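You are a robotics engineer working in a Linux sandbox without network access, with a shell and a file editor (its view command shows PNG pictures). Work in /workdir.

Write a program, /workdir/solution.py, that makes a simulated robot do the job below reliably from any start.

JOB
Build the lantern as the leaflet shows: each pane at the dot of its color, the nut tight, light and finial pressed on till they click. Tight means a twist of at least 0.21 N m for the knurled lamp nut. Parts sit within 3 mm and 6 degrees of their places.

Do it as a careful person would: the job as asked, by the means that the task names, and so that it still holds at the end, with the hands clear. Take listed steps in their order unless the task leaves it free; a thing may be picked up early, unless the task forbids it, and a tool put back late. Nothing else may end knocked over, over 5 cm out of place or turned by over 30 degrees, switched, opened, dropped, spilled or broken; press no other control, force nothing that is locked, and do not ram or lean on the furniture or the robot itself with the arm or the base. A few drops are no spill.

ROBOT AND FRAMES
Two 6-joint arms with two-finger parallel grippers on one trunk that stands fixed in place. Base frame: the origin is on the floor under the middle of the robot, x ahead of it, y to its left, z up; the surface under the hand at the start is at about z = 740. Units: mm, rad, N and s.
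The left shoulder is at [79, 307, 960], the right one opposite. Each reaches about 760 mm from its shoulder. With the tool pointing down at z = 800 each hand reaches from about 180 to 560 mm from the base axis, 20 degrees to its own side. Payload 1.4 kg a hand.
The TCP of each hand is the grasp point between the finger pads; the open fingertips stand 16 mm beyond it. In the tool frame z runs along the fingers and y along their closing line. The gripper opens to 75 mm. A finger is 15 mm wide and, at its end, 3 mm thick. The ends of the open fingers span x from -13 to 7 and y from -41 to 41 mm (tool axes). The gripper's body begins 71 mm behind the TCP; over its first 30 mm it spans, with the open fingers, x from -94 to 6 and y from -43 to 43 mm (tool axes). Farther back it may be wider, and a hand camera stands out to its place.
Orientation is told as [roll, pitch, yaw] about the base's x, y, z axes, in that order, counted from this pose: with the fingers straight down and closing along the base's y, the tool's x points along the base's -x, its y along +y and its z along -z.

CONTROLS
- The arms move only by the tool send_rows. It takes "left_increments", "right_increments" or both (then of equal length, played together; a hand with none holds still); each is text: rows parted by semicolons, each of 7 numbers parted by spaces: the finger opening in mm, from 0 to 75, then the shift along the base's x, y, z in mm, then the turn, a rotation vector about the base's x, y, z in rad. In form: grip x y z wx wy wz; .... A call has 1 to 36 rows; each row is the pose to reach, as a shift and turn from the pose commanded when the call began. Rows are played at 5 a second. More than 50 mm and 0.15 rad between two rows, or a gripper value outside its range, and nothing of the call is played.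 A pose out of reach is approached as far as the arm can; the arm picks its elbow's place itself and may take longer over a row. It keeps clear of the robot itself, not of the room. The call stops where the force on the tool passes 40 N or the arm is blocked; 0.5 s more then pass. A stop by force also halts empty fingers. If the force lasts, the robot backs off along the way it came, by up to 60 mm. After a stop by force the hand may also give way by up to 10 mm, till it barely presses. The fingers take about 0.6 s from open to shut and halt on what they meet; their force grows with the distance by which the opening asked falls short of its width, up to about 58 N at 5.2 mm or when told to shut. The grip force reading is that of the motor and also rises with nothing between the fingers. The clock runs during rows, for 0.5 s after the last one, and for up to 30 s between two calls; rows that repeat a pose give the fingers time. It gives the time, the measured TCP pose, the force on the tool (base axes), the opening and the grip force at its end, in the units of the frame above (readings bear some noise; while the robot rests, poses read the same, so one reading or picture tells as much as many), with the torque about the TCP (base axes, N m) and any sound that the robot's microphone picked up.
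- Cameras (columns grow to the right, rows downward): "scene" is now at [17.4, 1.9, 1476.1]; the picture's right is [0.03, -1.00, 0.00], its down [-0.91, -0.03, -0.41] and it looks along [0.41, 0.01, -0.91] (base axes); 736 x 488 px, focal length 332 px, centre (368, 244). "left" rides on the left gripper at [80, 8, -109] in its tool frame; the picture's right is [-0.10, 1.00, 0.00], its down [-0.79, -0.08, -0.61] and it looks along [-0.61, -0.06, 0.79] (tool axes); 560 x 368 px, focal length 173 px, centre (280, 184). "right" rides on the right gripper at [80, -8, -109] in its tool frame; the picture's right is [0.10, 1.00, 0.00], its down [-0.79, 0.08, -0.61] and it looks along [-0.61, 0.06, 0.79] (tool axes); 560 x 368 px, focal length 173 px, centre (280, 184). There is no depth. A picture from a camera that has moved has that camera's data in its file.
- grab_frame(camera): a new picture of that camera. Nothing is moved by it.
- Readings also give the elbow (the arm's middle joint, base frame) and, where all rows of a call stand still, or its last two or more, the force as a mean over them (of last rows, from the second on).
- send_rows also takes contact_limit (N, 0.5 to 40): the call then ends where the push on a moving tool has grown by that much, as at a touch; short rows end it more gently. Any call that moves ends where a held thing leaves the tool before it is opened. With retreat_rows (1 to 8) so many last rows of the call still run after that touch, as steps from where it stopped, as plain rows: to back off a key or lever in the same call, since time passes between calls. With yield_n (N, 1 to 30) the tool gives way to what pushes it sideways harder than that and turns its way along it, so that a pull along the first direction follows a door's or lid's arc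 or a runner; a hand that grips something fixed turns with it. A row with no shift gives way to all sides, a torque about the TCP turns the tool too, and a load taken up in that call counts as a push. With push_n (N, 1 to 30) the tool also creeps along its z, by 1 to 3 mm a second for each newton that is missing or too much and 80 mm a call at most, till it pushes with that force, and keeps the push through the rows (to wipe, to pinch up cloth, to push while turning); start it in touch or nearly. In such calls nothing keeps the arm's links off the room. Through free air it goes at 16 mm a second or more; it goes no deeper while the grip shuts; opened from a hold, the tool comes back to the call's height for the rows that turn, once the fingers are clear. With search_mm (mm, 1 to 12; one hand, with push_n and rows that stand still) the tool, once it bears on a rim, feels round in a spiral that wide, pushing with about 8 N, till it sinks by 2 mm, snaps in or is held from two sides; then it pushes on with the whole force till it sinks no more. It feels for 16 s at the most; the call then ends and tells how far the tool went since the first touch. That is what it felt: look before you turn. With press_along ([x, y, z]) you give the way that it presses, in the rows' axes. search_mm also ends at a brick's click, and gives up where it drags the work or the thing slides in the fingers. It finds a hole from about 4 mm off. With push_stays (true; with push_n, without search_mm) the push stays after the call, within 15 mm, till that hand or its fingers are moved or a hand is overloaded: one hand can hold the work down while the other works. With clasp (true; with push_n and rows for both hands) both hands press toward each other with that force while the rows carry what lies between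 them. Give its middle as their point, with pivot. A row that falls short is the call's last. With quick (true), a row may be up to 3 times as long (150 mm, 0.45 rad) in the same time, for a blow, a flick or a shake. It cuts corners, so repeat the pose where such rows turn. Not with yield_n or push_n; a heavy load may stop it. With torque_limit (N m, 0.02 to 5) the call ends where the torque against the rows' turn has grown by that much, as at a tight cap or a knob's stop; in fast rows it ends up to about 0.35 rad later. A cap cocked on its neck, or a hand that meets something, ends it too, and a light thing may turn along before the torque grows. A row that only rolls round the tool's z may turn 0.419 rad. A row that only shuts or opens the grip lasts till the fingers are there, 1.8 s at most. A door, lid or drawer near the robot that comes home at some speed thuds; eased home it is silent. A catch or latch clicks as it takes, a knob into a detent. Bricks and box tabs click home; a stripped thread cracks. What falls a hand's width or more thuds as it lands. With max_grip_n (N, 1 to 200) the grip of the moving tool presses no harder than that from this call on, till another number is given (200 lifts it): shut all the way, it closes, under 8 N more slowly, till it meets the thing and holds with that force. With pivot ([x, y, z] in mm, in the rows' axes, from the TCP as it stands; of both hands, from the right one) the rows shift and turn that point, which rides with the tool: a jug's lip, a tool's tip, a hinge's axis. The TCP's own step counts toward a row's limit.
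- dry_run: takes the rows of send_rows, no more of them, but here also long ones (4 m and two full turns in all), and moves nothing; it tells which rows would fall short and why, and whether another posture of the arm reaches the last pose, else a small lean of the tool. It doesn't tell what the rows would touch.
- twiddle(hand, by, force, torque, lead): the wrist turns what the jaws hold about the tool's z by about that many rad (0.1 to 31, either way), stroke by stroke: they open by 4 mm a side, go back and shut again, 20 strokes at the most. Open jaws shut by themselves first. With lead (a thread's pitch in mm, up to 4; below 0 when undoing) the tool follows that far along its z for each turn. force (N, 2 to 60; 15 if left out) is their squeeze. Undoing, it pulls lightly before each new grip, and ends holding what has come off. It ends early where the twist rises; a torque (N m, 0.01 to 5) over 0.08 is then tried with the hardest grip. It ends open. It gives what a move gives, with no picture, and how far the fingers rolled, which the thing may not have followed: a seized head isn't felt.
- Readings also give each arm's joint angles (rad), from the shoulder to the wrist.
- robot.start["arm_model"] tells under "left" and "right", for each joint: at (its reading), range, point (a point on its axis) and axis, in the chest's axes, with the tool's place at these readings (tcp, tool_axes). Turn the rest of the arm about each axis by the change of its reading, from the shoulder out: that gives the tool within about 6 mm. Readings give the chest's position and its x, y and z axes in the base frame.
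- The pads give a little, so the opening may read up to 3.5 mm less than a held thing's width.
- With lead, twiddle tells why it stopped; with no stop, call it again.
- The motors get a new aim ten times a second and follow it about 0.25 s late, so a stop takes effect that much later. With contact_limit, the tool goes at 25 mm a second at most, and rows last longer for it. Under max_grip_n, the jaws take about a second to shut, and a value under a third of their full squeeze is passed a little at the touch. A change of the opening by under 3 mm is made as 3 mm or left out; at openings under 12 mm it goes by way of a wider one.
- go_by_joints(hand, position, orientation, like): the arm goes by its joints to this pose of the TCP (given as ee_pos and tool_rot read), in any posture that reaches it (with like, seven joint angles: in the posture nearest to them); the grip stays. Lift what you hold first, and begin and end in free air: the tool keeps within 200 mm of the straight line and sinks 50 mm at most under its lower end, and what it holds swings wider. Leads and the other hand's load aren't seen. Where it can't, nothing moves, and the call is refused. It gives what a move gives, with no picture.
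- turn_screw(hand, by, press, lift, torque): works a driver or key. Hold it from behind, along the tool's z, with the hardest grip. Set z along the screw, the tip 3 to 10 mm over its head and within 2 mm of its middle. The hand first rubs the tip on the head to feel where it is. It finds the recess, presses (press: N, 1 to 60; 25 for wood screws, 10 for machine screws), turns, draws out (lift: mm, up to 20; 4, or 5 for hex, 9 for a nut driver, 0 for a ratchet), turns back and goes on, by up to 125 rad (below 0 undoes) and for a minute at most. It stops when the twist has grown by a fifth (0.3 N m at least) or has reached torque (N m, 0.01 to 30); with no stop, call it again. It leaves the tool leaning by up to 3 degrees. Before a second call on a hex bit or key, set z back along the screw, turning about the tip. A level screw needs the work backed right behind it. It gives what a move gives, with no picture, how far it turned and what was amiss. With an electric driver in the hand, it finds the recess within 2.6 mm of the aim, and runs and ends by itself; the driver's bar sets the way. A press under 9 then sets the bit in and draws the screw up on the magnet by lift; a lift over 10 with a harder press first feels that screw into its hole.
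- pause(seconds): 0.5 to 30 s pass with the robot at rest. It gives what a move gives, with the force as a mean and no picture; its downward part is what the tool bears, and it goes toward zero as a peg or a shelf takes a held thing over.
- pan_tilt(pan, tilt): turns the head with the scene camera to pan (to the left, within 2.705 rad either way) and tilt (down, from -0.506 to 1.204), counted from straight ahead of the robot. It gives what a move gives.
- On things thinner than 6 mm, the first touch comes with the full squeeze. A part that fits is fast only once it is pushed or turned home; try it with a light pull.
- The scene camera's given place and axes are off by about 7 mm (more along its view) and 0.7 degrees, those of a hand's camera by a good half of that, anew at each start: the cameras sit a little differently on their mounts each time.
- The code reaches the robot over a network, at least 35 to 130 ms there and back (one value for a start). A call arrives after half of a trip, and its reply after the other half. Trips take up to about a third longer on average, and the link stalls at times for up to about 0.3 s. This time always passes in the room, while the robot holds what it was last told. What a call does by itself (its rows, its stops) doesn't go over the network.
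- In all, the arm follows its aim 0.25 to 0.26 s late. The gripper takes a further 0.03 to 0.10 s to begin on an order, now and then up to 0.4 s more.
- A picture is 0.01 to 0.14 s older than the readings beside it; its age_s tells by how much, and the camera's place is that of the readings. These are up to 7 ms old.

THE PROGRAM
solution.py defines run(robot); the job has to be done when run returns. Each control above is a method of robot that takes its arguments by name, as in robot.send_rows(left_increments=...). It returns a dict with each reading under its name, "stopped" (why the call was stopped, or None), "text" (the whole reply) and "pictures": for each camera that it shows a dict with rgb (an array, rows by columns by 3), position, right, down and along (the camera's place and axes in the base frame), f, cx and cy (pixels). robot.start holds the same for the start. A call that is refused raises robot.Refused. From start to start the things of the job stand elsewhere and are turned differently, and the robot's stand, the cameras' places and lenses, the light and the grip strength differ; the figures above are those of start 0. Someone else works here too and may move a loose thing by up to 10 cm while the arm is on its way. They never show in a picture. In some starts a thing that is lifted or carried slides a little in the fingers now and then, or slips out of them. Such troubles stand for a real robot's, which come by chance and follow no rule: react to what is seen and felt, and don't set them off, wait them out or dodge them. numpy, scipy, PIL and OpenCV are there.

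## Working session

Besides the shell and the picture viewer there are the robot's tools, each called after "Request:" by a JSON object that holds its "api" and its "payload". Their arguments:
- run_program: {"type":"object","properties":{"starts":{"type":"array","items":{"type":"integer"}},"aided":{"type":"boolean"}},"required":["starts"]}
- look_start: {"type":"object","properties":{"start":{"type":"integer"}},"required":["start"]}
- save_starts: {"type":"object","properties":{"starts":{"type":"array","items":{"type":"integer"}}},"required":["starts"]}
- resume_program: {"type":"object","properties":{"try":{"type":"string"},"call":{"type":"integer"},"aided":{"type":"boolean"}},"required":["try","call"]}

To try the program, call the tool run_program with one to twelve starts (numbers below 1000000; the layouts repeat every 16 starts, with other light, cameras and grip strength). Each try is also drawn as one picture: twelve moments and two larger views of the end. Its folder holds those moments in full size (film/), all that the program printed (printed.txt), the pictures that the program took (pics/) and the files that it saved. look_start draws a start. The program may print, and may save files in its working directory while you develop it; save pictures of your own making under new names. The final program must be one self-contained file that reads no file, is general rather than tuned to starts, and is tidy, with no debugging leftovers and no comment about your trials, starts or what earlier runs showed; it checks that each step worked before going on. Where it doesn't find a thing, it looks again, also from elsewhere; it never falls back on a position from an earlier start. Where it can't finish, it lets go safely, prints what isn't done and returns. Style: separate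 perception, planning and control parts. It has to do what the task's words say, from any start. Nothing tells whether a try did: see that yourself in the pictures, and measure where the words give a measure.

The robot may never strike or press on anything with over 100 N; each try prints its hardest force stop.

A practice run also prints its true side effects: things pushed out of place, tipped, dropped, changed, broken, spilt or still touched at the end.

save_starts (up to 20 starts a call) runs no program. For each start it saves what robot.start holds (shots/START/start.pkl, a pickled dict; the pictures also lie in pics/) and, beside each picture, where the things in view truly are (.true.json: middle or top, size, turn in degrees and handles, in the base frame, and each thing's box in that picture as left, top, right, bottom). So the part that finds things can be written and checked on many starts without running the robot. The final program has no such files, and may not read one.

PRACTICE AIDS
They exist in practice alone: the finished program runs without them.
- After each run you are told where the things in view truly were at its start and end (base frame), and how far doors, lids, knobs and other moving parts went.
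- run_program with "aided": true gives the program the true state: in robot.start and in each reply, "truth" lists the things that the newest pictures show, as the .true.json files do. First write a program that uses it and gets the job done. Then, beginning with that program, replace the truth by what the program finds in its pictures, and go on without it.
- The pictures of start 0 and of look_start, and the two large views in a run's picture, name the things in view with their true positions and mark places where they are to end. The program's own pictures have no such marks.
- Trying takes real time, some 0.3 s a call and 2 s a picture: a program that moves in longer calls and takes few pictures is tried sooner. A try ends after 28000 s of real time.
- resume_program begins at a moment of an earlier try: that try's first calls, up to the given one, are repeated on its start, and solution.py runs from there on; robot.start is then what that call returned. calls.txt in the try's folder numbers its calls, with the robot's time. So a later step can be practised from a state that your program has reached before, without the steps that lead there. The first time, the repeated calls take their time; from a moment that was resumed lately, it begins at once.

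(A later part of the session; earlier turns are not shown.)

```bash
cd /workdir; sed -n 420,580p dev/p8_skills.py; cat dev/p9_job.py
```

```text
                if gate.feel:
                    arm.press((5,), self.link.clicks)
                    if not self.is_down(move, level):
                        arm.send(arm.still(3), search_mm=4, **arm.pushing(5))
                        note('felt', self.offset(move), brief(arm))
                if not ((gate.feel or level == end) and self.sink(move, level)):
                    return

    def is_down(self, move, level):
        return self.offset(move)[2] < max(level + 2.2, move.place.safe)

    def is_in(self, move):
        """Whether the held part is guided by its place: neither above it, nor beside it, nor past it."""
        offset = self.offset(move)
        return move.place.carrier and -12 < offset[2] < move.place.safe \
            and length(offset[:2]) < max(8.5, move.thing.shape.bounds[1][1])

    def insert(self, move, spots):
        """Lower the held part from gate to gate till it is safely in.

        Where it is blocked the hand lifts it clear and lines it up anew.
        Later the watcher looks from elsewhere, and at last the aim is varied a little.
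        """
        arm, place = move.arm, move.place
        gate, blocks = place.gates[0], 0
        self.measure(move)
        while blocks < self.TRIES:
            below = next((other for other in place.gates if other.height < gate.height), None)
            end = below.height + self.ABOVE if below else -2.0
            if self.align(move, gate, heading(2.4 * blocks) * 0.3 * blocks * min(gate.tolerance, 1.0) * (blocks > 2)):
                self.pass_gate(move, gate, end)
                if not self.is_in(move) or self.offset(move)[2] > 2.5:
                    self.measure(move)
            height = self.offset(move)[2]
            note('at', self.offset(move))
            if self.is_in(move):
                return
            if below and height < end + 3:
                gate = below
                continue
            blocks += 1
            gate = min((other for other in place.gates if other.height > height - 3), default=place.gates[0])
            note('blocked', blocks, gate)
            arm.rise(max(gate.height + PIN + 3 - height, 1.0), 50.0)
            if blocks == 2 and self.watch_from(self.world.other(arm), spots, 120.0):
                self.watched = True
                self.measure(move)
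        raise Trouble(f"the {move.thing.kind} does not go in")

    def seat_gap(self, arm, thing, place):
        """How far above its seat a part is seen after it was let go."""
        things = [other for other in self.world.standing() if other.place is not place]
        landmarks = [other for other in self.world.group(place.carrier) if other in things]
        views = self.pictures(arm)
        dump('seat', self.world, arm, views, thing=thing, landmarks=landmarks)
        views = [view for view in views if set_right(view, landmarks, things + [thing])[1] > 0.8 * self.SHOWS]
        if not views:
            self.lose(landmarks[0])
        hitches = place.hitches(0, place.safe + 5)
        pose, quality = fit_seated(views, thing, things, hitches)
        if quality < 1.5 * self.SHOWS and len(views) > 1:
            alone = max((fit_seated([view], thing, things, hitches) for view in views), key=lambda fit: fit[1])
            pose, quality = alone if alone[1] > 1.5 * self.SHOWS else (pose, quality)
        note('seat', thing.kind, len(views), quality, difference(pose, thing.pose))
        if quality < 1.1 * self.SHOWS:
            self.lose(thing)
        gap = pose[2, 3] - thing.pose[2, 3]
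        if gap > place.slack:
            thing.pose = pose
        return gap


class Screwer:
    """Turns the nut down its thread stroke by stroke, and tightens it. Headings are those of the tool about the rod."""

    SNUG, TIGHT = 0.15, 0.3

    def __init__(self, world, mover, nut):
        self.world, self.mover, self.nut = world, mover, nut
        self.strokes = plan_strokes(world, nut)
        if self.strokes is None:
            raise Trouble("no hand can turn the nut")
        self.arm, self.start, self.heading = self.strokes.arm, self.strokes.high - 0.2, self.strokes.door
        self.bias = np.zeros(3)
        note('strokes', self.arm.name, np.array(self.strokes[2:]) / DEG)

    def tool_at(self, angle, lift=0.0):
        return inverse(self.arm.drift) @ upright(self.nut.pose[:3, 3] + UP * lift, angle) @ self.strokes.grip

    def arc(self, first, last, step, lift=0.0):
        count = max(1, math.ceil(abs(last - first) / step))
        return np.array([self.tool_at(angle, lift) for angle in np.linspace(first, last, count + 1)[1:]])

    def swing(self, tools, bias=0.0):
        """Open the fingers and go quickly round the rod."""
        tools[:, :3, 3] += np.linspace(0, 2, len(tools)).clip(0, 1)[:, None] * bias
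        rows = self.arm.model.joints(tools)[0]
        self.arm.send(np.vstack([self.arm.still(1), rows, rows[-1]]), SWING_GAP, quick=True)

    def look(self):
        """Put the arm's drift and the nut's height right."""
        arm, nut, things = self.arm, self.nut, self.world.standing()
        view, landmarks = arm.picture(), self.world.group(nut)
        view.pose = arm.drift @ view.pose
        dump('screw', self.world, arm, [view], landmarks=landmarks)
        motion, quality = set_right(view, landmarks, things)
        if quality < Fitter.SHOWS:
            Fitter.lose(landmarks[0])
        arm.drift = motion @ arm.drift
        nut.pose = shifted(nut.pose, UP * 0.5 * (fit_seated([view], nut, things, np.outer((-1, -0.5, 0, 0.5, 1), UP))[0] - nut.pose)[2, 3])
        note('  look', quality, 'nut', nut.pose[2, 3] - BASE_TOP, 'drift', difference(arm.drift @ arm.pose, arm.pose))

    def wind_up(self):
        """Go a little past the start of the stroke and come forward to it, till the nut is seen between the pads."""
        high = self.strokes.high
        for attempt in range(4):
            learning = attempt == 0 and self.heading < self.start - 2
            self.swing(np.concatenate([self.arc(self.heading, high, 0.36, 3.0), [self.tool_at(high, 3.0)],
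                                       self.arc(high, self.start, 0.07)]), self.bias * learning)
            self.heading = self.start
            self.look()
            miss = apply(self.tool_at(self.start), Hand.PINCH) - apply(self.arm.pose, Hand.PINCH)
            note('  swung', miss)
            self.bias += 0.8 * miss * learning
            if length(miss[:2]) < 2 and abs(miss[2]) < 1.3 or miss[2] < -6:
                break
        if length(miss) > 6:
            raise Trouble("the fingers do not get round the nut")

    def stroke(self, snug):
        """Grip the nut and turn it, pressing a little; tells whether the twist ended it."""
        arm, tool = self.arm, self.arm.pose
        rows = arm.model.joints(self.arc(self.start, self.strokes.low, 0.06 if snug else 0.14))[0][:32]
        stopped = arm.send(np.vstack([arm.still(1), rows]), 0, max_grip_n=58, **arm.pushing(8 if snug else 3),
                           torque_limit=self.TIGHT if snug else self.SNUG)
        self.heading += wrap(difference(arm.pose, tool)[5] + 2) - 2
        note('stroke', snug, stopped, (self.start - self.heading) / DEG, brief(arm))
        if arm.gap < HANDLING["nut"].width - 5:
            Fitter.lose(self.nut)
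        return stopped

    def screw_home(self):
        arm, nut, door = self.arm, self.nut, self.strokes.door
        arm.drift = np.eye(4)
        sweep = self.arc(self.strokes.low - 0.1, self.strokes.high, 0.4)
        self.mover.go(arm, self.tool_at(door, HOVER), SWING_GAP, np.concatenate([sweep, [self.tool_at(door, HOVER)]]))
        self.look()
        arm.come_down(self.tool_at(door, 3.0))
        seat, snug, tight, run = BASE_TOP + NUT_SEAT, False, False, 0.0
        while not tight and run < THREAD_START - NUT_SEAT + 4 * PITCH:
            self.wind_up()
            stopped = self.stroke(snug)
            advance = PITCH * (self.start - self.heading) / (2 * math.pi)
            run += max(advance, 0.2)
            nut.pose[2, 3] = max(seat, nut.pose[2, 3] - advance)
            tight = snug and stopped and nut.pose[2, 3] < seat + 1.5
            snug = stopped or (snug and nut.pose[2, 3] < seat + 0.5)
        self.swing(self.arc(self.heading, door, 0.36, 3.0))
        arm.rise(HOVER)
        if not tight:
            raise Trouble("the nut does not come tight")


# =============================================================================
# The job.
# =============================================================================

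class Job:
    """Builds the lantern step by step, and gets over what goes wrong on the way."""

    PATIENCE = 6

    def __init__(self, robot):
        self.link = Link(robot)
        self.world = World([Arm(self.link, name) for name in SIDES])
        self.mover = Mover(self.link, self.world)
        self.scout = Scout(self.link, self.world, self.mover)
        self.fitter = Fitter(self.link, self.world, self.mover)
        self.steps, self.nut_tight = [], False
        self.move = NO_MOVE

    def prepare(self):
        self.steps = leaflet_steps(self.scout.survey())
        self.world.places += [place for places in self.steps for place in places]

    def build(self):
        for places in self.steps:
            for count in range(1, len(places) + 1):
                self.persist(self.fill, places, count)
            if places[0].kind == "nut":
                self.persist(self.tighten, places)
            print(f"done: {places[0].kind}")

    def persist(self, work, *arguments):
        """Do a piece of work; after a trouble, draw back and go on from how things then stand."""
        for attempt in range(self.PATIENCE):
            try:
                if attempt:
                    self.draw_back()
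                return work(*arguments)
            except Trouble as trouble:
                note('TROUBLE', trouble)
                checkpoint(self, 'trouble')
                print(f"trouble: {trouble}")
        raise Trouble("too many troubles at one step")

    def draw_back(self):
        """Lift the working hand clear, find what got lost, and put down what is still held."""
        world, arm = self.world, self.move.arm
        if arm:
            world.mishaps[arm].append(arm.pose)
            self.fitter.withdraw(self.move)
        for thing in world.standing():
            if not thing.sure and thing.kind != "finial":
                self.scout.look_again(thing)
        if arm and arm.load:
            self.put_aside(arm)

    def put_aside(self, arm):
        """Set the held part in a rack or on the table, to take it anew."""
        world, thing = self.world, arm.load
        racks = [place for place in world.places
                 if place.kind == thing.kind and place.carrier.kind in RACKS and world.is_free(place)]
        for place in racks + table_places(world, thing, arm.pose[:3, 3]):
            tool = Reach(world, arm, thing, place.pose, place.entry + 25, [self.move.grip]).best(0)[1]
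            if tool is not None:
                self.move = self.move._replace(place=place, spin=inverse(place.pose) @ tool @ inverse(self.move.grip.pose))
                return self.fitter.put(self.move)
        raise Trouble(f"there is no room to put the {thing.kind} down")

    def fill(self, places, count):
        """Move parts till so many of the places are filled."""
        for _ in range(6):
            if sum(map(self.world.is_filled, places)) >= count:
                return
            checkpoint(self)
            self.move, action = self.next_move(places)
            note('MOVE', action.__name__, self.move.thing.kind, self.move.arm.name, self.move.cost, 'tilt', math.acos(-self.move.grip.pose[2, 2]) / DEG,
                 'from', self.move.thing.pose[:3, 3], 'to', self.move.place.pose[:3, 3], 'stage' * (self.move.place is not self.move.aim), 'clock', self.link.readings.get('clock'))
            action(self.move)
        raise Trouble(f"the {places[0].kind} does not get to its place")

    def next_move(self, places):
        """What to do next toward filling these places: a move, and the skill that makes it."""
        world, kind = self.world, places[0].kind
        for thing in world.of_kind(kind):
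            if not thing.sure:
                self.scout.look_again(thing)
        wanted = [place for place in places if not world.is_filled(place)]
        things = [thing for thing in world.of_kind(kind) if thing.place in wanted or thing.place not in places]
        astray = [thing for thing in things if thing.place in places]
        if self.move.aim in wanted and self.move.thing.place is self.move.place is not self.move.aim:
            things, wanted = [self.move.thing], [self.move.aim]
        elif astray:
            thing, things = astray[0], astray[:1]
            if thing.dot == thing.place.dot and thing.presses < 1 + HANDLING[kind].clicks \
                    and (thing.pose - thing.place.pose)[2, 3] < thing.place.safe and (move := plan_press(world, thing)).arm:
                return move, self.fitter.press_home
        wanted = [place for place in wanted if any(thing.dot == place.dot and (thing.place is place or world.is_free(place))
                                                   for thing in things)]
        spare = [place for place in world.places if place.kind == kind and world.is_free(place)]
        move = plan_move(world, things, wanted, spare) if wanted else NO_MOVE
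        if not move.arm:
            raise Trouble(f"no hand can bring a {kind} to its place")
        return move, self.fitter.carry

    def tighten(self, places):
        self.fill(places, 1)
        checkpoint(self)
        screwer = Screwer(self.world, self.mover, self.world.of_kind("nut")[0])
        self.move = NO_MOVE._replace(arm=screwer.arm)
        screwer.screw_home()
        self.nut_tight = True

    def finish(self):
        """Let go of whatever is held, take the hands away, and say what is not done."""
        undone = [place.kind for places in self.steps for place in places if not self.world.is_filled(place)]
        undone += ["tightening the nut"] * (not self.nut_tight) if self.steps else ["everything"]
        for ending in (self.draw_back, self.let_go, self.mover.rest) if undone else (self.mover.rest,):
            try:
                ending()
            except Trouble as trouble:
                print(f"trouble: {trouble}")
        print("not done: " + ", ".join(undone) if undone else "the lantern is built")

    def let_go(self):
        """Lower what could not be put aside till it touches, and open the hand."""
        for arm in self.world.arms:
            if arm.load:
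                arm.lower(apply(arm.load_pose, arm.load.shape.corners)[:, 2].min() - TABLE + 3)
                arm.open(arm.gap + 16)
                arm.rise(2 * HOVER)


def run(robot):
    job = Job(robot)
    try:
        job.prepare()
        job.build()
    except Exception as error:
        print(f"stopped: {error}")
    job.finish()
```

```bash
cd /workdir; cat dev/p5_see.py; cat dev/p7_control.py
```

```text
# =============================================================================
# Perception, part 2: where things stand, and how a part lies in the hand.
# =============================================================================

def motions_about(pose, radius, spacing, turns=((0, 0, 0),), axes=(0, 1)):
    """Rigid motions that turn about the pose's origin and shift over a grid along two of its axes."""
    line = np.arange(-round(radius / spacing), round(radius / spacing) + 1) * spacing
    shifts = np.zeros((len(line) ** 2, 4, 4))
    shifts[:, list(axes), 3] = list(itertools.product(line, line))
    return pose @ np.concatenate([frame(turn=turn) + shifts for turn in turns]) @ inverse(pose)


def turns_up_to(angle, step, axis=UP):
    return np.linspace(-angle, angle, 2 * math.ceil(angle / step) + 1)[:, None] * axis


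def best_motion(outlines, motions, doubt=0.06):
    """Of many rigid motions, the one after which the outlines show best; small ones are favoured."""
    points = np.vstack([outline.points for outline in outlines])
    if not len(points):
        return np.eye(4)
    scores = sum(outline.scores(inverse(outline.view.pose) @ motions) for outline in outlines) / (len(points) + 10)
    corners = np.c_[[points.min(axis=0), points.max(axis=0)], [1, 1]].T
    sizes = np.linalg.norm(motions @ corners - corners, axis=1).mean(axis=1)
    return motions[np.argmax(scores - doubt * sizes / max(sizes.max(), 1e-6))]


def moved(group, things, motion):
    """Copies of the group after the motion, and the things with these copies in their place."""
    copies = [Thing(thing.kind, motion @ thing.pose, thing.shape) for thing in group]
    return copies, copies + [thing for thing in things if thing not in group]


def locate(views, group, things, radius=6.0, turn=0.0, spread=(4, 4, 0.7, 0.003, 0.003, 0.1)):
    """Look for things that stand together near where they are believed; gives their motion and the fit."""
    anchor = upright(group[0].middle)
    spacing = max(0.8, min(length(group[0].middle - view.pose[:3, 3]) / view.focal for view in views))
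    guess = best_motion([Outline(view, group, things) for view in views],
                        motions_about(anchor, radius, spacing, turns_up_to(turn, 2 * spacing / group[0].shape.radius)))
    group, things = moved(group, things, guess)
    anchor = guess @ anchor

    def motion(step):
        return nudged(anchor, step) @ inverse(anchor)

    fit = fit_edges([Outline(view, group, things) for view in views],
                    lambda step: [inverse(view.pose) @ motion(step) for view in views], spread)
    return motion(fit.values) @ guess, fit


def register(outline, anchor, slide=6.0, sweep=1.5 * DEG):
    """The step that puts a camera right by the outline of known things, and how well they then show.

    Either the camera is a little off its reckoned pose, or the things have slid about anchor.
    """
    pose = outline.view.pose
    turns = np.arange(-sweep, sweep, 0.9 / outline.view.focal)
    searches = [np.eye(4)[None], pose @ np.array([frame(turn=(a, b, 0)) for a in turns for b in turns]) @ inverse(pose),
                motions_about(anchor, slide, 1.2, turns_up_to(0.5 * slide * DEG, 1.2 * DEG))]
    best = None
    for motions in searches:
        fit = fit_edges([outline], lambda step: [inverse(nudged(pose, step))], (4, 4, 3, 0.015, 0.015, 0.025),
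                        difference(inverse(best_motion([outline], motions)) @ pose, pose))
        if best is None or fit.quality() > best.quality() + 0.01:
            best = fit
    return best.values, best.quality()


def fit_mount(view, side, gap):
    """How the hand's camera sits off its drawn place, judged by the fingers in its picture."""
    drawn = Calibration.MOUNTS[side]
    outline = Outline(view, [Thing("fingers", view.pose @ inverse(drawn), Hand.outline(side, gap))])
    shifts = np.array(list(itertools.product(np.arange(-8, 8.1, 0.7), np.arange(-8, 8.1, 0.7), range(-10, 11, 2))))
    to_cameras = np.tile(inverse(view.pose), (len(shifts), 1, 1))
    to_cameras[:, :3, 3] -= shifts
    return fit_edges([outline], lambda step: [inverse(view.pose @ frame(step[:3], step[3:]))], Calibration.SPREAD[12:18],
                     np.r_[shifts[outline.scores(to_cameras).argmax()], 0, 0, 0], (2.0, 1.5, 1.2, 1.2))


def sight(view, thing, things, sweep):
    """The pose of a thing in the axes of a camera that may be turned off by sweep, and how well it shows."""
    turns = np.array(list(itertools.product(*[np.arange(-sweep, sweep, 0.5 * DEG)] * 2, (-sweep / 3, 0, sweep / 3))))
    motions = np.tile(np.eye(4), (len(turns), 1, 1))
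    motions[:, :3, :3] = Rotation.from_rotvec(turns).as_matrix()
    guess = best_motion([Outline(view, [thing], things)], view.pose @ motions @ inverse(view.pose), 0.0)
    back, pose = inverse(view.pose), guess @ thing.pose
    fit = fit_edges([Outline(view, *moved([thing], things, guess))], lambda step: [back @ nudged(pose, step) @ inverse(pose)],
                    (10, 10, 10, 0.1, 0.1, 0.1), reaches=(5.0, 4.0, 3.0, 2.0, 1.5, 1.2))
    return back @ nudged(pose, fit.values), fit.quality()


def set_right(view, landmarks, things, slide=6.0):
    """Put a view's camera right by landmarks; gives its motion and how well they show."""
    step, quality = register(Outline(view, landmarks, things), upright(landmarks[0].pose[:3, 3]), slide)
    reckoned, view.pose = view.pose, nudged(view.pose, step)
    return view.pose @ inverse(reckoned), quality


def fit_seated(views, thing, things, shifts):
    """Where a part is that may be off its believed pose by one of the shifts, and how well it shows."""
    outlines = [Outline(view, [thing], things) for view in views]
    guess = best_motion(outlines, np.array([frame(shift) for shift in shifts]))
    pose = guess @ thing.pose
    group, things = moved([thing], things, guess)
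    fit = fit_edges([Outline(view, group, things) for view in views],
                    lambda step: [inverse(view.pose) @ nudged(pose, step) @ inverse(pose) for view in views],
                    (0.7, 0.7, 2.0, 0.015, 0.015, 0.03))
    return nudged(pose, fit.values), fit.quality()


Sighting = collections.namedtuple("Sighting", "in_tool tool slid part marks")


def slips(tool, held):
    """Sets of motions that a held part may have made between the pads, the likelier sets first."""
    pinch, closing, size = tool @ frame(Hand.PINCH), np.array([0.0, 1.0, 0.0]), held.shape.radius
    step = np.clip(1.2 / size, 1.5 * DEG, 4 * DEG)
    for shift, turn, sag in ((2.5, 3, 0), (8, 6, 0), (12, 3, 12), (7, 27, 0)):
        turns = turns_up_to(turn * DEG * (size > 30 or turn > 10), step, closing)
        yield frame(-UP * sag) @ motions_about(pinch, shift, 0.8 if shift * turn < 30 else 1.0, turns, (0, 2))
    if 2 < HANDLING[held.kind].turns <= 6:
        yield motions_about(pinch, 6, 1.0, turns_up_to(21 * DEG, step, tool[:3, :3].T @ held.pose[:3, 2]), (0, 2))


def fit_load(views, kind, in_tool, mount, landmarks, things):
    """Fit a held part and the landmarks about it in the holder's view (the first) and in others.

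    The part may have slid between the pads; if it is hidden, it is taken not to have. Gives its pose in the tool,
    the pose of that tool, how the landmarks have slid, and how well part and landmarks show.
    """
    held = Thing(kind, views[0].pose @ inverse(mount) @ in_tool)
    anchor, count, large = upright(landmarks[0].pose[:3, 3]), len(views), held.shape.radius > 30
    marks = [Outline(view, landmarks, things + [held]) for view in views]
    steps, qualities = zip(*(register(outline, anchor) for outline in marks))
    reckoned = [view.pose for view in views]
    for view, step in zip(views, steps):
        view.pose = nudged(view.pose, step)
    tool = views[0].pose @ inverse(mount)
    held.pose = tool @ in_tool
    unmoved = [Outline(view, [held], things) for view in views]
    if sum(len(outline.points) for outline in unmoved) < (45 if large else 20):
        return Sighting(in_tool, tool, np.eye(4), 1.0, min(qualities))

    def refined(pose):
        def unpack(values):
            grasp = turned_about(shifted(inverse(tool) @ pose, values[:3]), Hand.PINCH, values[3:6])
            slid = anchor @ upright((*values[6:8], 0), values[8]) @ inverse(anchor)
            return grasp, slid, [nudged(camera, step) for camera, step in zip(reckoned, values[9:].reshape(-1, 6))]

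        def to_cameras(values):
            grasp, slid, cameras = unpack(values)
            motion = cameras[0] @ inverse(pose @ inverse(grasp) @ mount)
            return [inverse(camera) @ motion for camera in cameras] + [inverse(camera) @ slid for camera in cameras]

        spread = np.r_[2.0, 0.5, 2.0, 0.015, 0.06 if large else 0.02, 0.015, 2.0, 2.0, 0.02,
                       np.tile([1.0, 1.0, 1.0, 0.005, 0.005, 0.005], count)]
        fit = fit_edges([Outline(view, [Thing(kind, pose)], things) for view in views] + marks, to_cameras,
                        spread, np.r_[np.zeros(9), np.ravel(steps)])
        grasp, slid, cameras = unpack(fit.values)
        return Sighting(grasp, cameras[0] @ inverse(mount), slid, fit.quality(slice(count)),
                        min(fit.quality(k) for k in range(count, 2 * count)))

    def likeliest(poses, doubts):
        return max(zip(map(refined, poses), doubts), key=lambda pair: pair[0].part - pair[1])[0]

    guesses = [best_motion(unmoved, motions, 0.05) @ held.pose for motions in slips(tool, held)]
    pose = tool @ likeliest(guesses, (0.0, 0.015, 0.04, 0.04, 0.04)).in_tool
    ray, depths = unit(apply(pose, held.shape.middle) - views[0].pose[:3, 3]), np.array([0, -2.5, 2.5, -5, 5, -7.5])
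    return likeliest([shifted(pose, ray * depth) for depth in depths[:1 if count == 1 else None]], 0.006 * np.abs(depths))


# =============================================================================
# Control, part 1: the link to the robot, and the arms.
# =============================================================================

class Trouble(Exception):
    """A step did not go as planned."""


class Link:
    """Passes calls to the robot and keeps its latest readings."""

    MOST_ROWS = 36

    def __init__(self, robot):
        self.robot, self.readings = robot, robot.start
        self.clicks = 0

    def call(self, control, **arguments):
        try:
            self.readings = getattr(self.robot, control)(**arguments)
        except self.robot.Refused as refusal:
            raise Trouble(f"{control} was refused: {refusal}") from refusal
        self.clicks += any(line.startswith("heard") and ("snap" in line or "click" in line)
                           for line in self.readings["text"].splitlines())
        return self.readings

    def picture(self, camera):
        return View(self.robot.grab_frame(camera=camera)["pictures"][camera])

    def play(self, tracks, **options):
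        """Play each arm's rows of grip and joint angles, as steps from its present pose; tells whether a limit ended it."""
        count, widest = max(map(len, tracks.values())), 0.149 * (3 if options.get("quick") else 1)
        tracks = {arm: track[np.minimum(np.arange(count), len(track) - 1)] for arm, track in tracks.items()}
        poses = {arm: np.concatenate([[arm.read_pose], arm.model.linkage.chain(track[:, 1:])[0]])
                 for arm, track in tracks.items()}
        done = 0
        while done < count:
            steps = {arm: increments(poses[arm][done:done + self.MOST_ROWS + 1], widest) for arm in tracks}
            taken, texts = min(map(len, steps.values())), {}
            for arm, track in tracks.items():
                rows = np.c_[track[done:done + taken, 0], steps[arm][:taken]]
                texts[arm.name + "_increments"] = ";".join(" ".join(f"{value:.4f}" for value in row) for row in rows)
                arm.grip = rows[-1, 0]
            reply = self.call("send_rows", **texts, **options)
            done += taken
            for arm in tracks:
                if arm.load and not arm.holds:
                    raise Trouble(f"the {arm.load.kind} has left the {arm.name} hand")
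            if reply["stopped"] and options.keys() & {"contact_limit", "torque_limit", "search_mm"}:
                return True
            if reply["stopped"]:
                raise Trouble(f"an arm was held up: {reply['stopped']}")
            if "out of reach" in reply["text"] and "push_n" not in options and any(
                    length((arm.read_pose - poses[arm][done])[:3, 3]) > 15 for arm in tracks):
                raise Trouble("an arm fell short of its aim")
        return False


def increments(poses, widest):
    """Steps from the first pose to the others, for as long as their turns differ by less than widest."""
    steps = [np.zeros(6)]
    for pose in poses[1:]:
        step = difference(pose, poses[0])
        if length(step[3:] - steps[-1][3:]) > math.pi:
            step[3:] -= 2 * math.pi * unit(step[3:])
        if len(steps) > 1 and length(step[3:] - steps[-1][3:]) > widest:
            break
        steps.append(step)
    return np.array(steps[1:])


class Arm:
    """One arm. Poses are true ones as far as they are known; joint angles are as the motors read them."""

    LEAD = np.array([10, 14, 14, 26, 16, 16]) * 1e-3

    def __init__(self, link, name):
        self.link, self.name, self.side = link, name, SIDES[name]
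        self.model = Calibration(self.side, link.readings["chest position"])
        self.grip = min(self.gap, Hand.OPEN)
        self.load, self.in_tool, self.width = None, None, 0.0
        self.drift = np.eye(4)

    def reading(self, key):
        return self.link.readings[f"{self.name}_{key}"]

    @property
    def read_pose(self):
        return frame(self.reading("ee_pos"), Rotation.from_euler("xyz", self.reading("tool_rot")).as_matrix() @ TOOL_DOWN)

    @property
    def angles(self):
        return self.model.linkage.joints(self.read_pose)[0]

    @property
    def pose(self):
        return self.model.tool(self.angles)

    @property
    def gap(self):
        return float(self.reading("finger_gap"))

    @property
    def holds(self):
        return self.gap > self.width - min(6.0, 0.7 * self.width)

    @property
    def carried(self):
        return (self.load.shape, self.in_tool) if self.load else None

    @property
    def load_pose(self):
        """The held part's pose, put right by the drift that the latest pictures showed."""
        return self.drift @ self.pose @ self.in_tool

    def picture(self):
        view = self.link.picture(self.name)
        view.angles, view.tool = self.angles, self.pose
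        view.pose = view.tool @ self.model.mount()
        view.blockers = [(Hand.shape(self.side, round(self.gap)), inverse(self.model.mount()), 1.5)]
        return view

    def track(self, rows, grip=None):
        return np.c_[np.full(len(rows), np.clip(self.grip if grip is None else grip, 0, Hand.OPEN)), rows]

    def send(self, rows, grip=None, **options):
        return self.link.play({self: self.track(rows, grip)}, **options)

    def still(self, count):
        return np.tile(self.angles, (count, 1))

    def paced(self, path, speed):
        """Rows that follow a finely sampled path of joint angles at speed (mm/s), easing in and out."""
        poses = self.model.linkage.chain(path)[0]
        steps = np.array([difference(b, a) for a, b in zip(poses, poses[1:])])
        turns = np.maximum(np.linalg.norm(steps[:, 3:], axis=1), np.abs(np.diff(path, axis=0)).max(axis=1))
        progress = np.r_[0, np.cumsum(np.maximum(np.linalg.norm(steps[:, :3], axis=1) * 5 / speed, turns / 0.135) + 1e-9)]
        pace = np.ones(math.ceil(progress[-1]))
        if len(pace) > 2:
            pace = np.r_[0.4, pace[1:], 0.6, 0.25]
        marks = np.cumsum(pace) / pace.sum() * progress[-1]
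        return np.column_stack([np.interp(marks, progress, joint) for joint in path.T])

    def rows(self, legs, speed, land=False):
        """Rows along the legs. To land is to end from above, each joint always from the same side,
        so that its friction repeats and the next step can make up for it."""
        there = legs[-1][-1]
        way, ending = np.zeros(6), [0.0]
        if land:
            way = self.model.joints(shifted(self.model.tool(there), UP * 8))[0] - there
            way, ending = np.copysign(np.maximum(np.abs(way), self.LEAD), way + 1e-3), [1, 1, 0.6, 0.25, 0, 0, 0]
        legs = legs[:-1] + [legs[-1] + np.linspace(0, 1, len(legs[-1]))[:, None] * way]
        return np.vstack([self.paced(leg, speed) for leg in legs] + [there + np.outer(ending, way)])

    def line_to(self, target):
        path, margin = self.model.joints(straight_line(self.pose, target))
        if margin[1:].min() < min(0.0, margin[0]):
            raise Trouble(f"the {self.name} arm cannot go straight there")
        return [path]

    def open(self, gap):
        self.load = None
        self.send(self.still(2), gap)

    def rise(self, height, speed=90.0, **options):
        """Go straight up, as far as the arm reaches; tells whether a limit ended it."""
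        path, margin = self.model.joints(column(self.pose, height, 5))
        path = np.vstack([path[:1], path[:np.argmin(np.r_[margin, -1] > min(0.02, margin[0] - 0.005))]])
        return self.send(self.rows([path], speed), **options)

    def lower(self, depth):
        """Go straight down by depth, very slowly at first, as far as the arm reaches and nothing is in the way."""
        if depth > 0:
            drops = np.r_[1.5, 3.2, 5.0, 7.0, np.arange(10, depth - 4, 5), depth - 3, depth - 1, depth]
            rows, margin = self.model.joints(np.array([shifted(self.pose, -UP * drop) for drop in np.unique(drops.clip(0, depth))]))
            if margin[0] < 0:
                raise Trouble(f"the {self.name} arm cannot go straight down")
            self.send(rows[:np.argmin(np.r_[margin, -1] >= 0)], contact_limit=10)

    def come_down(self, target):
        self.send(self.rows(self.line_to(target), 100.0, land=True))

    def ease(self):
        """Take the push off a hand that has come to rest on something."""
        push = self.reading("wrist_force")[2]
        if push > 14:
            note('ease', push)
            self.rise(push / 10)

    def settle(self, target, point, tolerance, tries=6):
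        """Come down again and again till a point of the tool is that near its place, seen from above."""
        for attempt in range(tries):
            self.come_down(nudged(self.pose, difference(target, self.pose) * (1.0 if attempt < 2 else 0.6)))
            miss = apply(self.pose, point) - apply(target, point)
            note('   settle', miss)
            if length(miss[:2]) < tolerance * (1 + attempt / tries) and abs(miss[2]) < 1.5:
                break

    def pushing(self, force):
        """Options with which the tool creeps truly downward till it pushes with that force."""
        here, below = self.model.linkage.chain(self.model.joints(np.array([self.pose, shifted(self.pose, -UP)]))[0])[0]
        return {"push_n": force, "press_along": unit((below - here)[:3, 3]).round(4).tolist()}

    def press(self, forces, clicks):
        """Push down with each force in turn for as long as the tool sinks, till the link has heard more than so many clicks."""
        for force in forces:
            for _ in range(4):
                if self.link.clicks > clicks:
                    return
                before = self.pose[2, 3]
                self.send(self.still(6), **self.pushing(force))
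                note('   press', force, self.pose[2, 3] - before, brief(self))
                if before - self.pose[2, 3] < 3:
                    break
```

```bash
cd /workdir; cat dev/p6_plan.py | head -c 29000
```

```text
# =============================================================================
# Planning, part 1: what is where, and free paths.
# =============================================================================

SPOTS = table_grid(20, (160, -560), (690, 500))


class World:
    """Everything the arms have to keep clear of."""

    FAR = 40.0
    BETWEEN_ARMS = 32.0
    NOBODY = np.zeros((0, 3)), np.zeros(0)

    def __init__(self, arms):
        self.arms = arms
        self.things = [Thing("stand", np.eye(4))]
        self.places = []
        self.bare = np.zeros(len(SPOTS), bool)
        self.mishaps = {arm: [] for arm in arms}

    def standing(self, ignore=()):
        """The things that are not in a hand."""
        held = [arm.load for arm in self.arms]
        return [thing for thing in self.things if thing not in held and thing not in ignore]

    def screens(self, ignore=()):
        """What may hide a part from a hand's camera: the standing things, and the stand as far forward as it may be."""
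        return self.standing(ignore) + [Thing("stand", frame((10, 0, 4)))]

    def of_kind(self, kind):
        return [thing for thing in self.things if thing.kind == kind]

    def group(self, thing):
        """The fixture that the thing is or stands in, and all that stands in it."""
        fixture = thing.carrier or thing
        return [fixture] + [other for other in self.standing() if other.carrier is fixture]

    def is_free(self, place):
        return not any(thing.place is place for thing in self.things)

    def is_filled(self, place):
        return any(thing.place is place and thing.seated and thing.dot == place.dot for thing in self.things)

    def other(self, arm):
        return next(candidate for candidate in self.arms if candidate is not arm)

    def clearance(self, points, ignore=()):
        return np.min([thing.shape.clearance(apply(inverse(thing.pose), points)) for thing in self.standing(ignore)], axis=0)

    def room(self, arm, angles, gap, load=None, ignore=(), others=None):
        """The least clearance of the arm at each set of joint angles.

        others are balls (centres, radii) that take the place of the other arm as it stands.
        """
        centres, radii = arm_balls(arm, angles, gap, load)
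        gaps = np.minimum(centres[..., 2] - TABLE - radii, self.FAR)
        low, high = (centres - radii[:, None]).min(axis=(0, 1)), (centres + radii[:, None]).max(axis=(0, 1))
        for thing in self.standing(ignore):
            corners = apply(thing.pose, thing.shape.corners)
            if np.any(corners.min(axis=0) > high + self.FAR) or np.any(corners.max(axis=0) < low - self.FAR):
                continue
            local = apply(inverse(thing.pose), centres)
            beyond = np.maximum(thing.shape.bounds[0] - local, local - thing.shape.bounds[1])
            boxed = np.linalg.norm(np.maximum(beyond, 0), axis=-1)
            near = boxed - radii < gaps
            if near.any():
                distance = np.maximum(thing.shape.clearance(local[near]), np.where(boxed > 0, boxed, -1e6)[near])
                gaps[near] = np.minimum(gaps[near], distance - np.broadcast_to(radii, near.shape)[near])
        room = np.minimum(gaps.min(axis=1), arm.model.linkage.body_clearance(angles) - 1)
        if others is None:
            other = self.other(arm)
            others = arm_balls(other, other.angles, other.gap, other.carried)
        points = others[0].reshape(-1, 3)
        sizes = np.broadcast_to(others[1] + self.BETWEEN_ARMS, others[0].shape[:-1]).ravel()
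        near = np.all((points + sizes[:, None] > low - self.FAR) & (points - sizes[:, None] < high + self.FAR), axis=1)
        if near.any():
            room = np.minimum(room, [(cdist(pose, points[near]) - sizes[near] - radii[:, None]).min() for pose in centres])
        return room


def move_all(group, motion):
    for thing in group:
        thing.pose = motion @ thing.pose


def arm_balls(arm, angles, gap, load=None):
    """Centres (poses x balls x 3) and radii of balls that fill the arm; load is (shape, pose in the tool)."""
    tool, joints = arm.model.chain(np.atleast_2d(angles))
    balls = Hand.balls(round(gap))
    if load:
        balls = np.vstack([balls, np.c_[apply(load[1], load[0].balls[:, :3]), load[0].balls[:, 3]]])
    hand = balls[:, :3] @ tool[:, :3, :3].transpose(0, 2, 1) + tool[:, None, :3, 3]
    root, shoulder, elbow, wrist, centre, _ = np.moveaxis(joints, 1, 0)
    outward = unit(np.cross(centre - wrist, np.cross(UP, shoulder - root)))
    forearm = [elbow + share * (wrist - elbow) for share in (0.0, 0.25, 0.5, 0.75, 1.0)]
    motor = [centre, (wrist + centre) / 2 + 45 * outward, centre + 50 * outward, centre + 78 * outward]
    return np.concatenate([hand, np.stack(forearm + motor, axis=1)], axis=1), np.r_[balls[:, 3], [50] * 5, 45, [40] * 3]


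def column(pose, rise, spacing=15.0):
    """The pose and copies of it straight above, up to rise."""
    return np.array([shifted(pose, UP * z) for z in np.linspace(0, rise, math.ceil(rise / spacing) + 1)])


def plan_route(world, arm, goal, gap, others=None, wanted=18.0):
    """Finely sampled legs of joint angles from where the arm is to the tool pose goal, or None.

    Away from its ends the route also keeps above small things that may have been moved unseen.
    """
    rng = np.random.default_rng(0)
    root = arm.model.linkage.root
    near = [via for end in (arm.pose, goal)
            for via in (*column(end, 210, 35)[1:], *(end @ frame(-UP * back) for back in (40, 90)))]
    far = [tool_pose(root + heading(turn) * rng.uniform(180, 480) + UP * rng.uniform(0, 170),
                     turn + rng.uniform(-1, 1), rng.uniform(0, 1.1)) for turn in arm.side * rng.uniform(-1.3, 1.1, 60)]
    nodes, margin = arm.model.joints(np.array([arm.pose, goal] + near + far))
    if margin[1] < 0:
        return None
    nodes[0], margin[:2] = arm.angles, 1.0
    tolls = np.where(np.arange(len(nodes)) < 2 + len(near), 45.0, 130.0)[margin > 0.08]
    nodes = nodes[margin > 0.08]

    def free(angles):
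        centres, radii = arm_balls(arm, angles, gap, arm.carried)
        return np.c_[world.room(arm, angles, gap, arm.carried, others=others), (centres[..., 2] - radii).min(axis=1) - TABLE]

    room = free(nodes)
    if room[1, 0] < 2:
        return None
    keep = (room[:, 0] > np.minimum(wanted, room[:2, 0].min() - 1)) | (np.arange(len(nodes)) < 2)
    nodes, room, tolls = nodes[keep], room[keep], tolls[keep]
    marks = np.c_[arm.model.tool(nodes)[:, :3, 3], 200 * nodes]
    cost, legs = cdist(marks, marks) + tolls + tolls[:, None], {}
    for _ in range(400):
        distance, previous = dijkstra(cost, indices=1, return_predecessors=True)
        if not np.isfinite(distance[0]):
            break
        stops = [0]
        while stops[-1] != 1:
            stops.append(previous[stops[-1]])
        for a, b in zip(stops, stops[1:]):
            if (a, b) not in legs:
                leg = np.linspace(nodes[a], nodes[b], math.ceil(length(marks[a] - marks[b]) / 22) + 5)
                off = cdist(arm.model.tool(leg)[:, :2, 3], marks[:2, :2])
                needed = (room[:2] - 2 + np.maximum(off - 3, 0)[..., None] * (0.2, 0.5)).min(axis=1)
                if np.any(free(leg) < np.minimum(needed, (wanted, 70))):
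                    cost[a, b] = cost[b, a] = np.inf
                    break
                legs[a, b] = leg
        else:
            return [legs[pair] for pair in zip(stops, stops[1:])]
    return None


def plan_routes(world, goals, gaps):
    """Routes for one or both arms, in an order in which they could go one after the other; or None."""
    for order in itertools.permutations(goals):
        routes, others = {}, None
        for arm in order:
            routes[arm] = plan_route(world, arm, goals[arm], gaps[arm], others)
            if routes[arm] is None:
                break
            others = arm_balls(arm, routes[arm][-1][-1], gaps[arm], arm.carried)
        else:
            return routes
    return None


def distances_between(first, second):
    """The clearance between two arms, for each pose of the one and each of the other; both are given as balls."""
    sizes = first[1][:, None] + second[1] + World.BETWEEN_ARMS
    return np.array([[(cdist(a, b) - sizes).min() for b in second[0]] for a in first[0]])


def least_delay(first, second):
    """By how many rows the second of two arms has to wait; each is given as the balls along its track."""
    gaps = distances_between(first, second)
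    needed = min(15.0, gaps[-1].min(), gaps[:, 0].min())
    rows = np.arange(sum(gaps.shape))[:, None]
    for delay in range(len(gaps)):
        if gaps[np.clip(rows + (-2, -1, 0, 1), 0, len(gaps) - 1), np.clip(rows - delay, 0, gaps.shape[1] - 1)].min() >= needed:
            return delay
    return len(gaps)


# =============================================================================
# Planning, part 2: grips, moves and viewpoints.
# =============================================================================

Grip = collections.namedtuple("Grip", "pose width cost")
Move = collections.namedtuple("Move", "cost arm thing grip tool place spin aim")
Strokes = collections.namedtuple("Strokes", "arm grip low high door")
NO_MOVE = Move(np.inf, *[None] * 7)
HOVER, SWING_GAP = 45.0, 58.0


def opening(grip):
    return min(grip.width + 22, Hand.OPEN)


def grip_at(kind, yaw, tilt, shift=(0, 0, 0), skew=0.0):
    """The pose of the tool in the part's axes."""
    handling = HANDLING[kind]
    return frame(UP * handling.height + shift, (skew, 0, 0)) @ tool_pose((0, 0, 0), yaw, tilt) \
        @ frame((0, 0, handling.beyond - Hand.LEVELS[0]))


@functools.lru_cache
def grips_of(kind, rough=False):
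    handling = HANDLING[kind]
    return [Grip(grip_at(kind, way.yaw * DEG, tilt * DEG, way.shift, way.skew * DEG), way.width or handling.width,
                 way.cost + abs(abs(tilt) - 90 if rough else tilt - handling.tilt) / 40)
            for way in (ROUGH_WAYS if rough else WAYS).get(kind, [Way()])
            for tilt in ([*range(-140, -30, 10), *range(40, 150, 10)] if rough else range(-120, 125, 5))]


def posture_cost(angles, margin):
    """Postures near a limit, with a twisted wrist, or far out or across are the less accurate ones."""
    cost = 4 * np.maximum(0, 0.35 - margin) + 0.15 * (angles[..., 4:] ** 2).sum(axis=-1)
    cost += np.maximum(0, angles[..., 1] - 0.6) + np.maximum(0, np.abs(angles[..., 0]) - 0.9)
    return np.where(margin > 0.08, cost, np.inf)


class Reach:
    """The ways for one arm to have a part at one pose, and to go straight up from there, in each of some grips.

    Ways that are like one in which the arm has had a mishap cost more.
    """

    def __init__(self, world, arm, thing, pose, rise, grips=None):
        self.world, self.arm, self.thing, self.pose, self.rise = world, arm, thing, pose, rise
        self.grips = grips or grips_of(thing.kind)
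        turns = HANDLING[thing.kind].turns
        spins = np.array([upright((0, 0, 0), k * 2 * math.pi / turns) for k in range(turns)])
        self.tools = pose @ spins @ np.array([grip.pose for grip in self.grips])[:, None]
        angles, margin = arm.model.joints(np.stack([self.tools, frame(UP * rise) @ self.tools]))
        slant = np.abs(self.tools[..., 2, 1])
        self.costs = posture_cost(angles[0], margin.min(axis=0)) + np.where(slant < 0.2, 20 * slant, np.inf)
        for mishap in world.mishaps[arm]:
            near = np.linalg.norm((self.tools - mishap)[..., :2, 3], axis=-1) < 25
            alike = (self.tools * mishap)[..., :3, :3].sum(axis=(-1, -2)) > 1 + 2 * math.cos(20 * DEG)
            self.costs += 0.8 * (near & alike)
        self.bounds = self.costs.min(axis=1)
        self.known = {}

    def best(self, index):
        """Cost and tool pose of the best way that is free in this grip."""
        if index not in self.known:
            self.known[index] = np.inf, None
            for turn in np.argsort(self.costs[index]):
                cost, tool = self.costs[index, turn], self.tools[index, turn]
                if cost >= min(self.known[index][0], 12):
                    break
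                path = self.arm.model.joints(column(shifted(tool, UP * 4), self.rise - 4))[0]
                room = np.min([self.world.room(self.arm, path, gap, ignore=[self.thing], others=World.NOBODY)
                               for gap in (self.grips[index].width, opening(self.grips[index]))], axis=0)
                cost += 0.1 * max(0, 14 - room[1:].min()) + 0.3 * max(0, 4 - room[0]) + 3 * self.hidden(tool)
                if room[0] > 2.5 and room[1:].min() > 3.5 and cost < self.known[index][0]:
                    self.known[index] = cost, tool
        return self.known[index]

    def hidden(self, tool):
        """The share of the part that things apart from its own fixture would hide from the hand's camera."""
        points, eye = apply(self.pose, self.thing.shape.inner), apply(tool, self.arm.model.mount()[:3, 3])
        others = [thing for thing in self.world.screens([self.thing]) if not thing.place and thing.kind not in RACKS]
        return np.mean([hidden_by(others, points, eye + UP * height) for height in (9, HOVER)])


def lift_for(thing):
    return max(HOVER, thing.place.entry + 20 if thing.place else 0)


def reaches(world, thing, pose, rise, grips=None):
    return [Reach(world, arm, thing, pose, rise, grips) for arm in world.arms]


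def cheapest_move(picks, puts, place, limit=np.inf):
    """The best way, if it costs less than limit, to take a part as in one of the picks and set it down as in the puts."""
    puts = {put.arm: put for put in puts}
    costs = np.array([grip.cost for grip in picks[0].grips])
    bounds = np.array([costs + pick.bounds + puts[pick.arm].bounds for pick in picks])
    best = NO_MOVE._replace(cost=limit)
    for which, index in zip(*np.unravel_index(np.argsort(bounds, axis=None), bounds.shape)):
        if bounds[which, index] >= best.cost:
            break
        pick = picks[which]
        grip, (cost, tool) = pick.grips[index], puts[pick.arm].best(index)
        cost += grip.cost
        if cost + pick.bounds[index] < best.cost and cost + pick.best(index)[0] < best.cost:
            best = Move(cost + pick.best(index)[0], pick.arm, pick.thing, grip, pick.best(index)[1],
                        place, inverse(place.pose) @ tool @ inverse(grip.pose), place)
    return best if best.arm else NO_MOVE


def table_places(world, thing, near, count=4):
    """Places on bare table for the part, in the ways it can rest there."""
    size = thing.shape.radius
    about = cdist(SPOTS, SPOTS) < size + 35
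    free = (about & world.bare).sum(axis=1) >= 0.85 * about.sum(axis=1).max()
    free &= world.clearance(SPOTS + UP * 5, [thing]) > size + 45
    costs, places = np.where(free, np.linalg.norm((SPOTS - near)[:, :2], axis=1), np.inf), []
    rest, period = LOOKS[thing.kind][1][0]
    while len(places) < count * max(1, period // 45) and np.isfinite(costs.min()):
        spot = SPOTS[costs.argmin()]
        costs[np.linalg.norm(SPOTS - spot, axis=1) < 90] = np.inf
        for yaw in np.arange(max(1, period // 45)) * 45 * DEG:
            pose = upright((0, 0, 0), yaw) @ rest
            places.append(Place(thing.kind, shifted(pose, spot - apply(pose, thing.shape.middle) * (1, 1, 0))))
    return places


def plan_move(world, things, places, spare):
    """The next move toward filling the places, the hardest one first.

    Where no arm can both take a part and set it in, it first goes to one of the spare places or onto the table,
    or at worst onto the table and from there to a spare place.
    """
    picks = {thing: reaches(world, thing, thing.pose, lift_for(thing)) for thing in things}
    options = []
    for place in places:
        fitting = [thing for thing in things if thing.dot == place.dot]
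        puts = reaches(world, fitting[0], place.pose, place.entry + 25)
        options.append((cheapest_move([pick for thing in fitting for pick in picks[thing]], puts, place), place, puts, fitting))
    best, place, puts, fitting = max(options, key=lambda option: option[0].cost)
    for thing in fitting:
        table = table_places(world, thing, (thing.middle + place.pose[:3, 3]) / 2) if best.cost > 6 else []
        for stages, rough, worth in ((spare, False, 3.0), (table, False, 6.0), (table, True, 30.0)):
            if best.cost > worth:
                takes = reaches(world, thing, thing.pose, lift_for(thing), grips_of(thing.kind, True)) if rough else picks[thing]
                best = staged_move(world, takes, [stage for stage in stages if stage is not place], puts, place, best)
        for stage in [] if best.arm else spare:
            best = staged_move(world, picks[thing], table, reaches(world, thing, stage.pose, stage.entry + 25), stage, best)
    return best


def staged_move(world, picks, stages, puts, place, best):
    """The first of two moves that bring a part to its place by way of one of the stages, if they beat the best so far."""
    thing = picks[0].thing
    grips = [grip for index, grip in enumerate(picks[0].grips) if stages and any(
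        grip.cost + pick.bounds[index] < best.cost and pick.best(index)[1] is not None for pick in picks)]
    if grips:
        picks = reaches(world, thing, thing.pose, lift_for(thing), grips)
        for stage in stages:
            first = cheapest_move(picks, reaches(world, thing, stage.pose, stage.entry + 25, grips), stage, best.cost - 1.5)
            if first.arm:
                onward = reaches(world, thing, stage.pose, max(HOVER, stage.entry + 20))
                cost = first.cost + 1.5 + cheapest_move(onward, puts, place, best.cost - first.cost - 1.5).cost
                best = first._replace(cost=cost, aim=place) if cost < best.cost else best
    return best


def plan_press(world, thing):
    """The most upright grip in which a hand can press on a part that stands in its place."""
    grips = [grip._replace(cost=4 * math.acos(-grip.pose[2, 2])) for grip in grips_of(thing.kind)]
    ways = reaches(world, thing, thing.pose, HOVER, grips)
    move = cheapest_move(ways, ways, thing.place)
    return move._replace(spin=upright((0, 0, 0), yaw_of(move.spin))) if move.arm else move


def plan_strokes(world, nut):
    """How the nut can be turned farthest in one go, or None."""
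    headings, best = np.arange(-180, 181, 5) * DEG, (0.0, None)
    for arm, tilt in itertools.product(world.arms, range(15, 50, 5)):
        grip = grip_at("nut", 0.0, tilt * DEG, 1.5 * UP)
        tools = np.array([upright(nut.pose[:3, 3], a) @ grip for a in headings])
        angles, margin = arm.model.joints(tools)
        free, above = margin > 0.1, arm.model.joints(frame(UP * HOVER) @ tools)[1]
        if free.any():
            free[free] = world.room(arm, angles[free], SWING_GAP, ignore=[nut], others=World.NOBODY) > 1.5
        ends = np.flatnonzero(np.diff(np.r_[0, free, 0])).reshape(-1, 2)
        for low, high in zip(headings[ends[:, 0]], headings[ends[:, 1] - 1]):
            spare = max(0.0, high - low - 205 * DEG) / 2
            merit = high - low - 2 * spare - abs(tilt - 20) * DEG
            doors = np.where((headings >= low) & (headings <= high), above, -1)
            if merit > best[0] and doors.max() > 0.08:
                best = merit, Strokes(arm, grip, low + spare, high - spare, headings[doors.argmax()])
    return best[1]


def viewpoints(world, arm, points, ray_cost, distances, downs, others=None):
    """Tool poses from which the hand's camera has the points in view, best first.

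    ray_cost rates a direction of the line of sight; downs are the depressions (degrees) to try.
    """
    target, mount = points.mean(axis=0), arm.model.mount()
    line = target - (arm.pose @ mount)[:3, 3]
    rays, tools, costs, ray_of = [unit(line)], [arm.pose], [max(length(line), min(distances)) / 100 - 0.5], [0]
    for turn, down in itertools.product(np.arange(-140, 141, 20) * DEG, np.array(downs) * DEG):
        rays.append(heading(turn) * math.cos(down) - UP * math.sin(down))
        for aside, above in itertools.product((-0.7, -0.35, 0.0, 0.35, 0.7), (0.15, 0.45)):
            tool = tool_pose((0, 0, 0), turn + aside, 53 * DEG - down + above)
            for distance in distances:
                tools.append(shifted(tool, target - rays[-1] * distance - tool[:3, :3] @ mount[:3, 3]))
                costs.append(distance / 100 + 0.3 * abs(aside))
                ray_of.append(len(rays) - 1)
    angles, margin = arm.model.joints(np.array(tools))
    usable = np.flatnonzero((margin > 0.08) & (np.array(costs) < max(distances) / 100 + 0.25))
    rated = {ray: ray_cost(rays[ray]) for ray in {ray_of[k] for k in usable}}
    costs = np.array(costs) + 4 * np.maximum(0, 0.25 - margin) + 0.2 * np.abs(angles - arm.angles).max(axis=1)
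    for k in sorted(usable, key=lambda k: costs[k] + rated[ray_of[k]]):
        if np.isfinite(rated[ray_of[k]]) and in_view(arm, tools[k], points) \
                and world.room(arm, angles[k], arm.gap, arm.carried, others=others)[0] > 20:
            yield tools[k]


def in_view(arm, tool, points):
    """Whether the points are in the hand camera's picture, and clear of its own fingers."""
    local = apply(inverse(tool @ arm.model.mount()), points)
    return np.all(np.abs(local[:, :2]) < local[:, 2:] * (1.3, 0.85)) and not np.any(
        Hand.shape(arm.side, round(arm.gap)).hides(apply(inverse(tool), points), arm.model.mount()[:3, 3], 3.0))


def watch_spots(world, arm, tool, place):
    """Where the other hand's camera best sees what the worker's own cannot: how far off the held part's tip is."""
    entering = shifted(tool, UP * (place.entry + 4))
    held = Thing(arm.load.kind, entering @ arm.in_tool)
    hand = Hand.shape(arm.side, round(arm.gap))
    things = world.standing() + [Thing("hand", entering @ frame((x, 0, 3)), hand) for x in (-4, 4)]
    tip = apply(held.pose, place.tip)
    depth = unit(tip - (entering @ arm.model.mount())[:3, 3])

    def ray_cost(ray):
        points, tangents = visible_edges([held], things, tip - ray * 170)
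        weights = 1 / (1 + (np.linalg.norm(points - tip, axis=1) / 30) ** 2)
        gain = weights @ (unit(np.cross(ray, tangents)) @ depth) ** 2
        return -1.2 * math.log(gain) + abs(ray[2] + 0.45) if gain > 1.5 else np.inf

    swept = arm_balls(arm, arm.model.joints(column(tool, max(place.entry + 25, HOVER), 40))[0], arm.gap + 20, arm.carried)
    points = tip + np.array(list(itertools.product((-12, 12), (-12, 12), (-35, 15))))
    return viewpoints(world, world.other(arm), points, ray_cost, (150, 190, 240, 300), (15, 28, 40, 55), swept)


def look_spots(world, arm, point):
    """Where the hand's camera has a close and free view down on a point."""
    def ray_cost(ray):
        return np.inf if hidden_by(world.standing(), point[None], point - ray * 250)[0] else abs(ray[2] + 0.85)

    points = point + np.array(list(itertools.product((-30, 30), (-30, 30), (0,))))
    return viewpoints(world, arm, points, ray_cost, (200, 260, 330), (40, 55, 70), World.NOBODY)


def calibration_spots(arm, base):
    """Poses in quite different postures, from which the hand's camera sees the base."""
    centre = base.pose[:3, 3]
    radial = azimuth(centre - arm.model.linkage.root)
    for back, up, aside, tilt in ((60, 236, 0, 25), (40, 226, -50, 25), (40, 226, 50, 25), (0, 226, 0, 45), (130, 216, 0, 5),
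                                  (100, 166, -40, 30), (90, 136, -60, 15), (90, 136, 0, 45), (90, 136, 60, 15),
                                  (100, 166, 40, 30)):
        tools = np.array([tool_pose(centre - heading(radial + aside * DEG / 2) * (back + more) + UP * up,
                                    radial + aside * DEG, tilt * DEG) for more in range(0, 140, 20)])
        yield tools[arm.model.joints(tools)[1] > 0.08]


def rest_pose(arm):
    return tool_pose((230, 400 * arm.side, 1030), 20 * DEG * arm.side, 25 * DEG)
```

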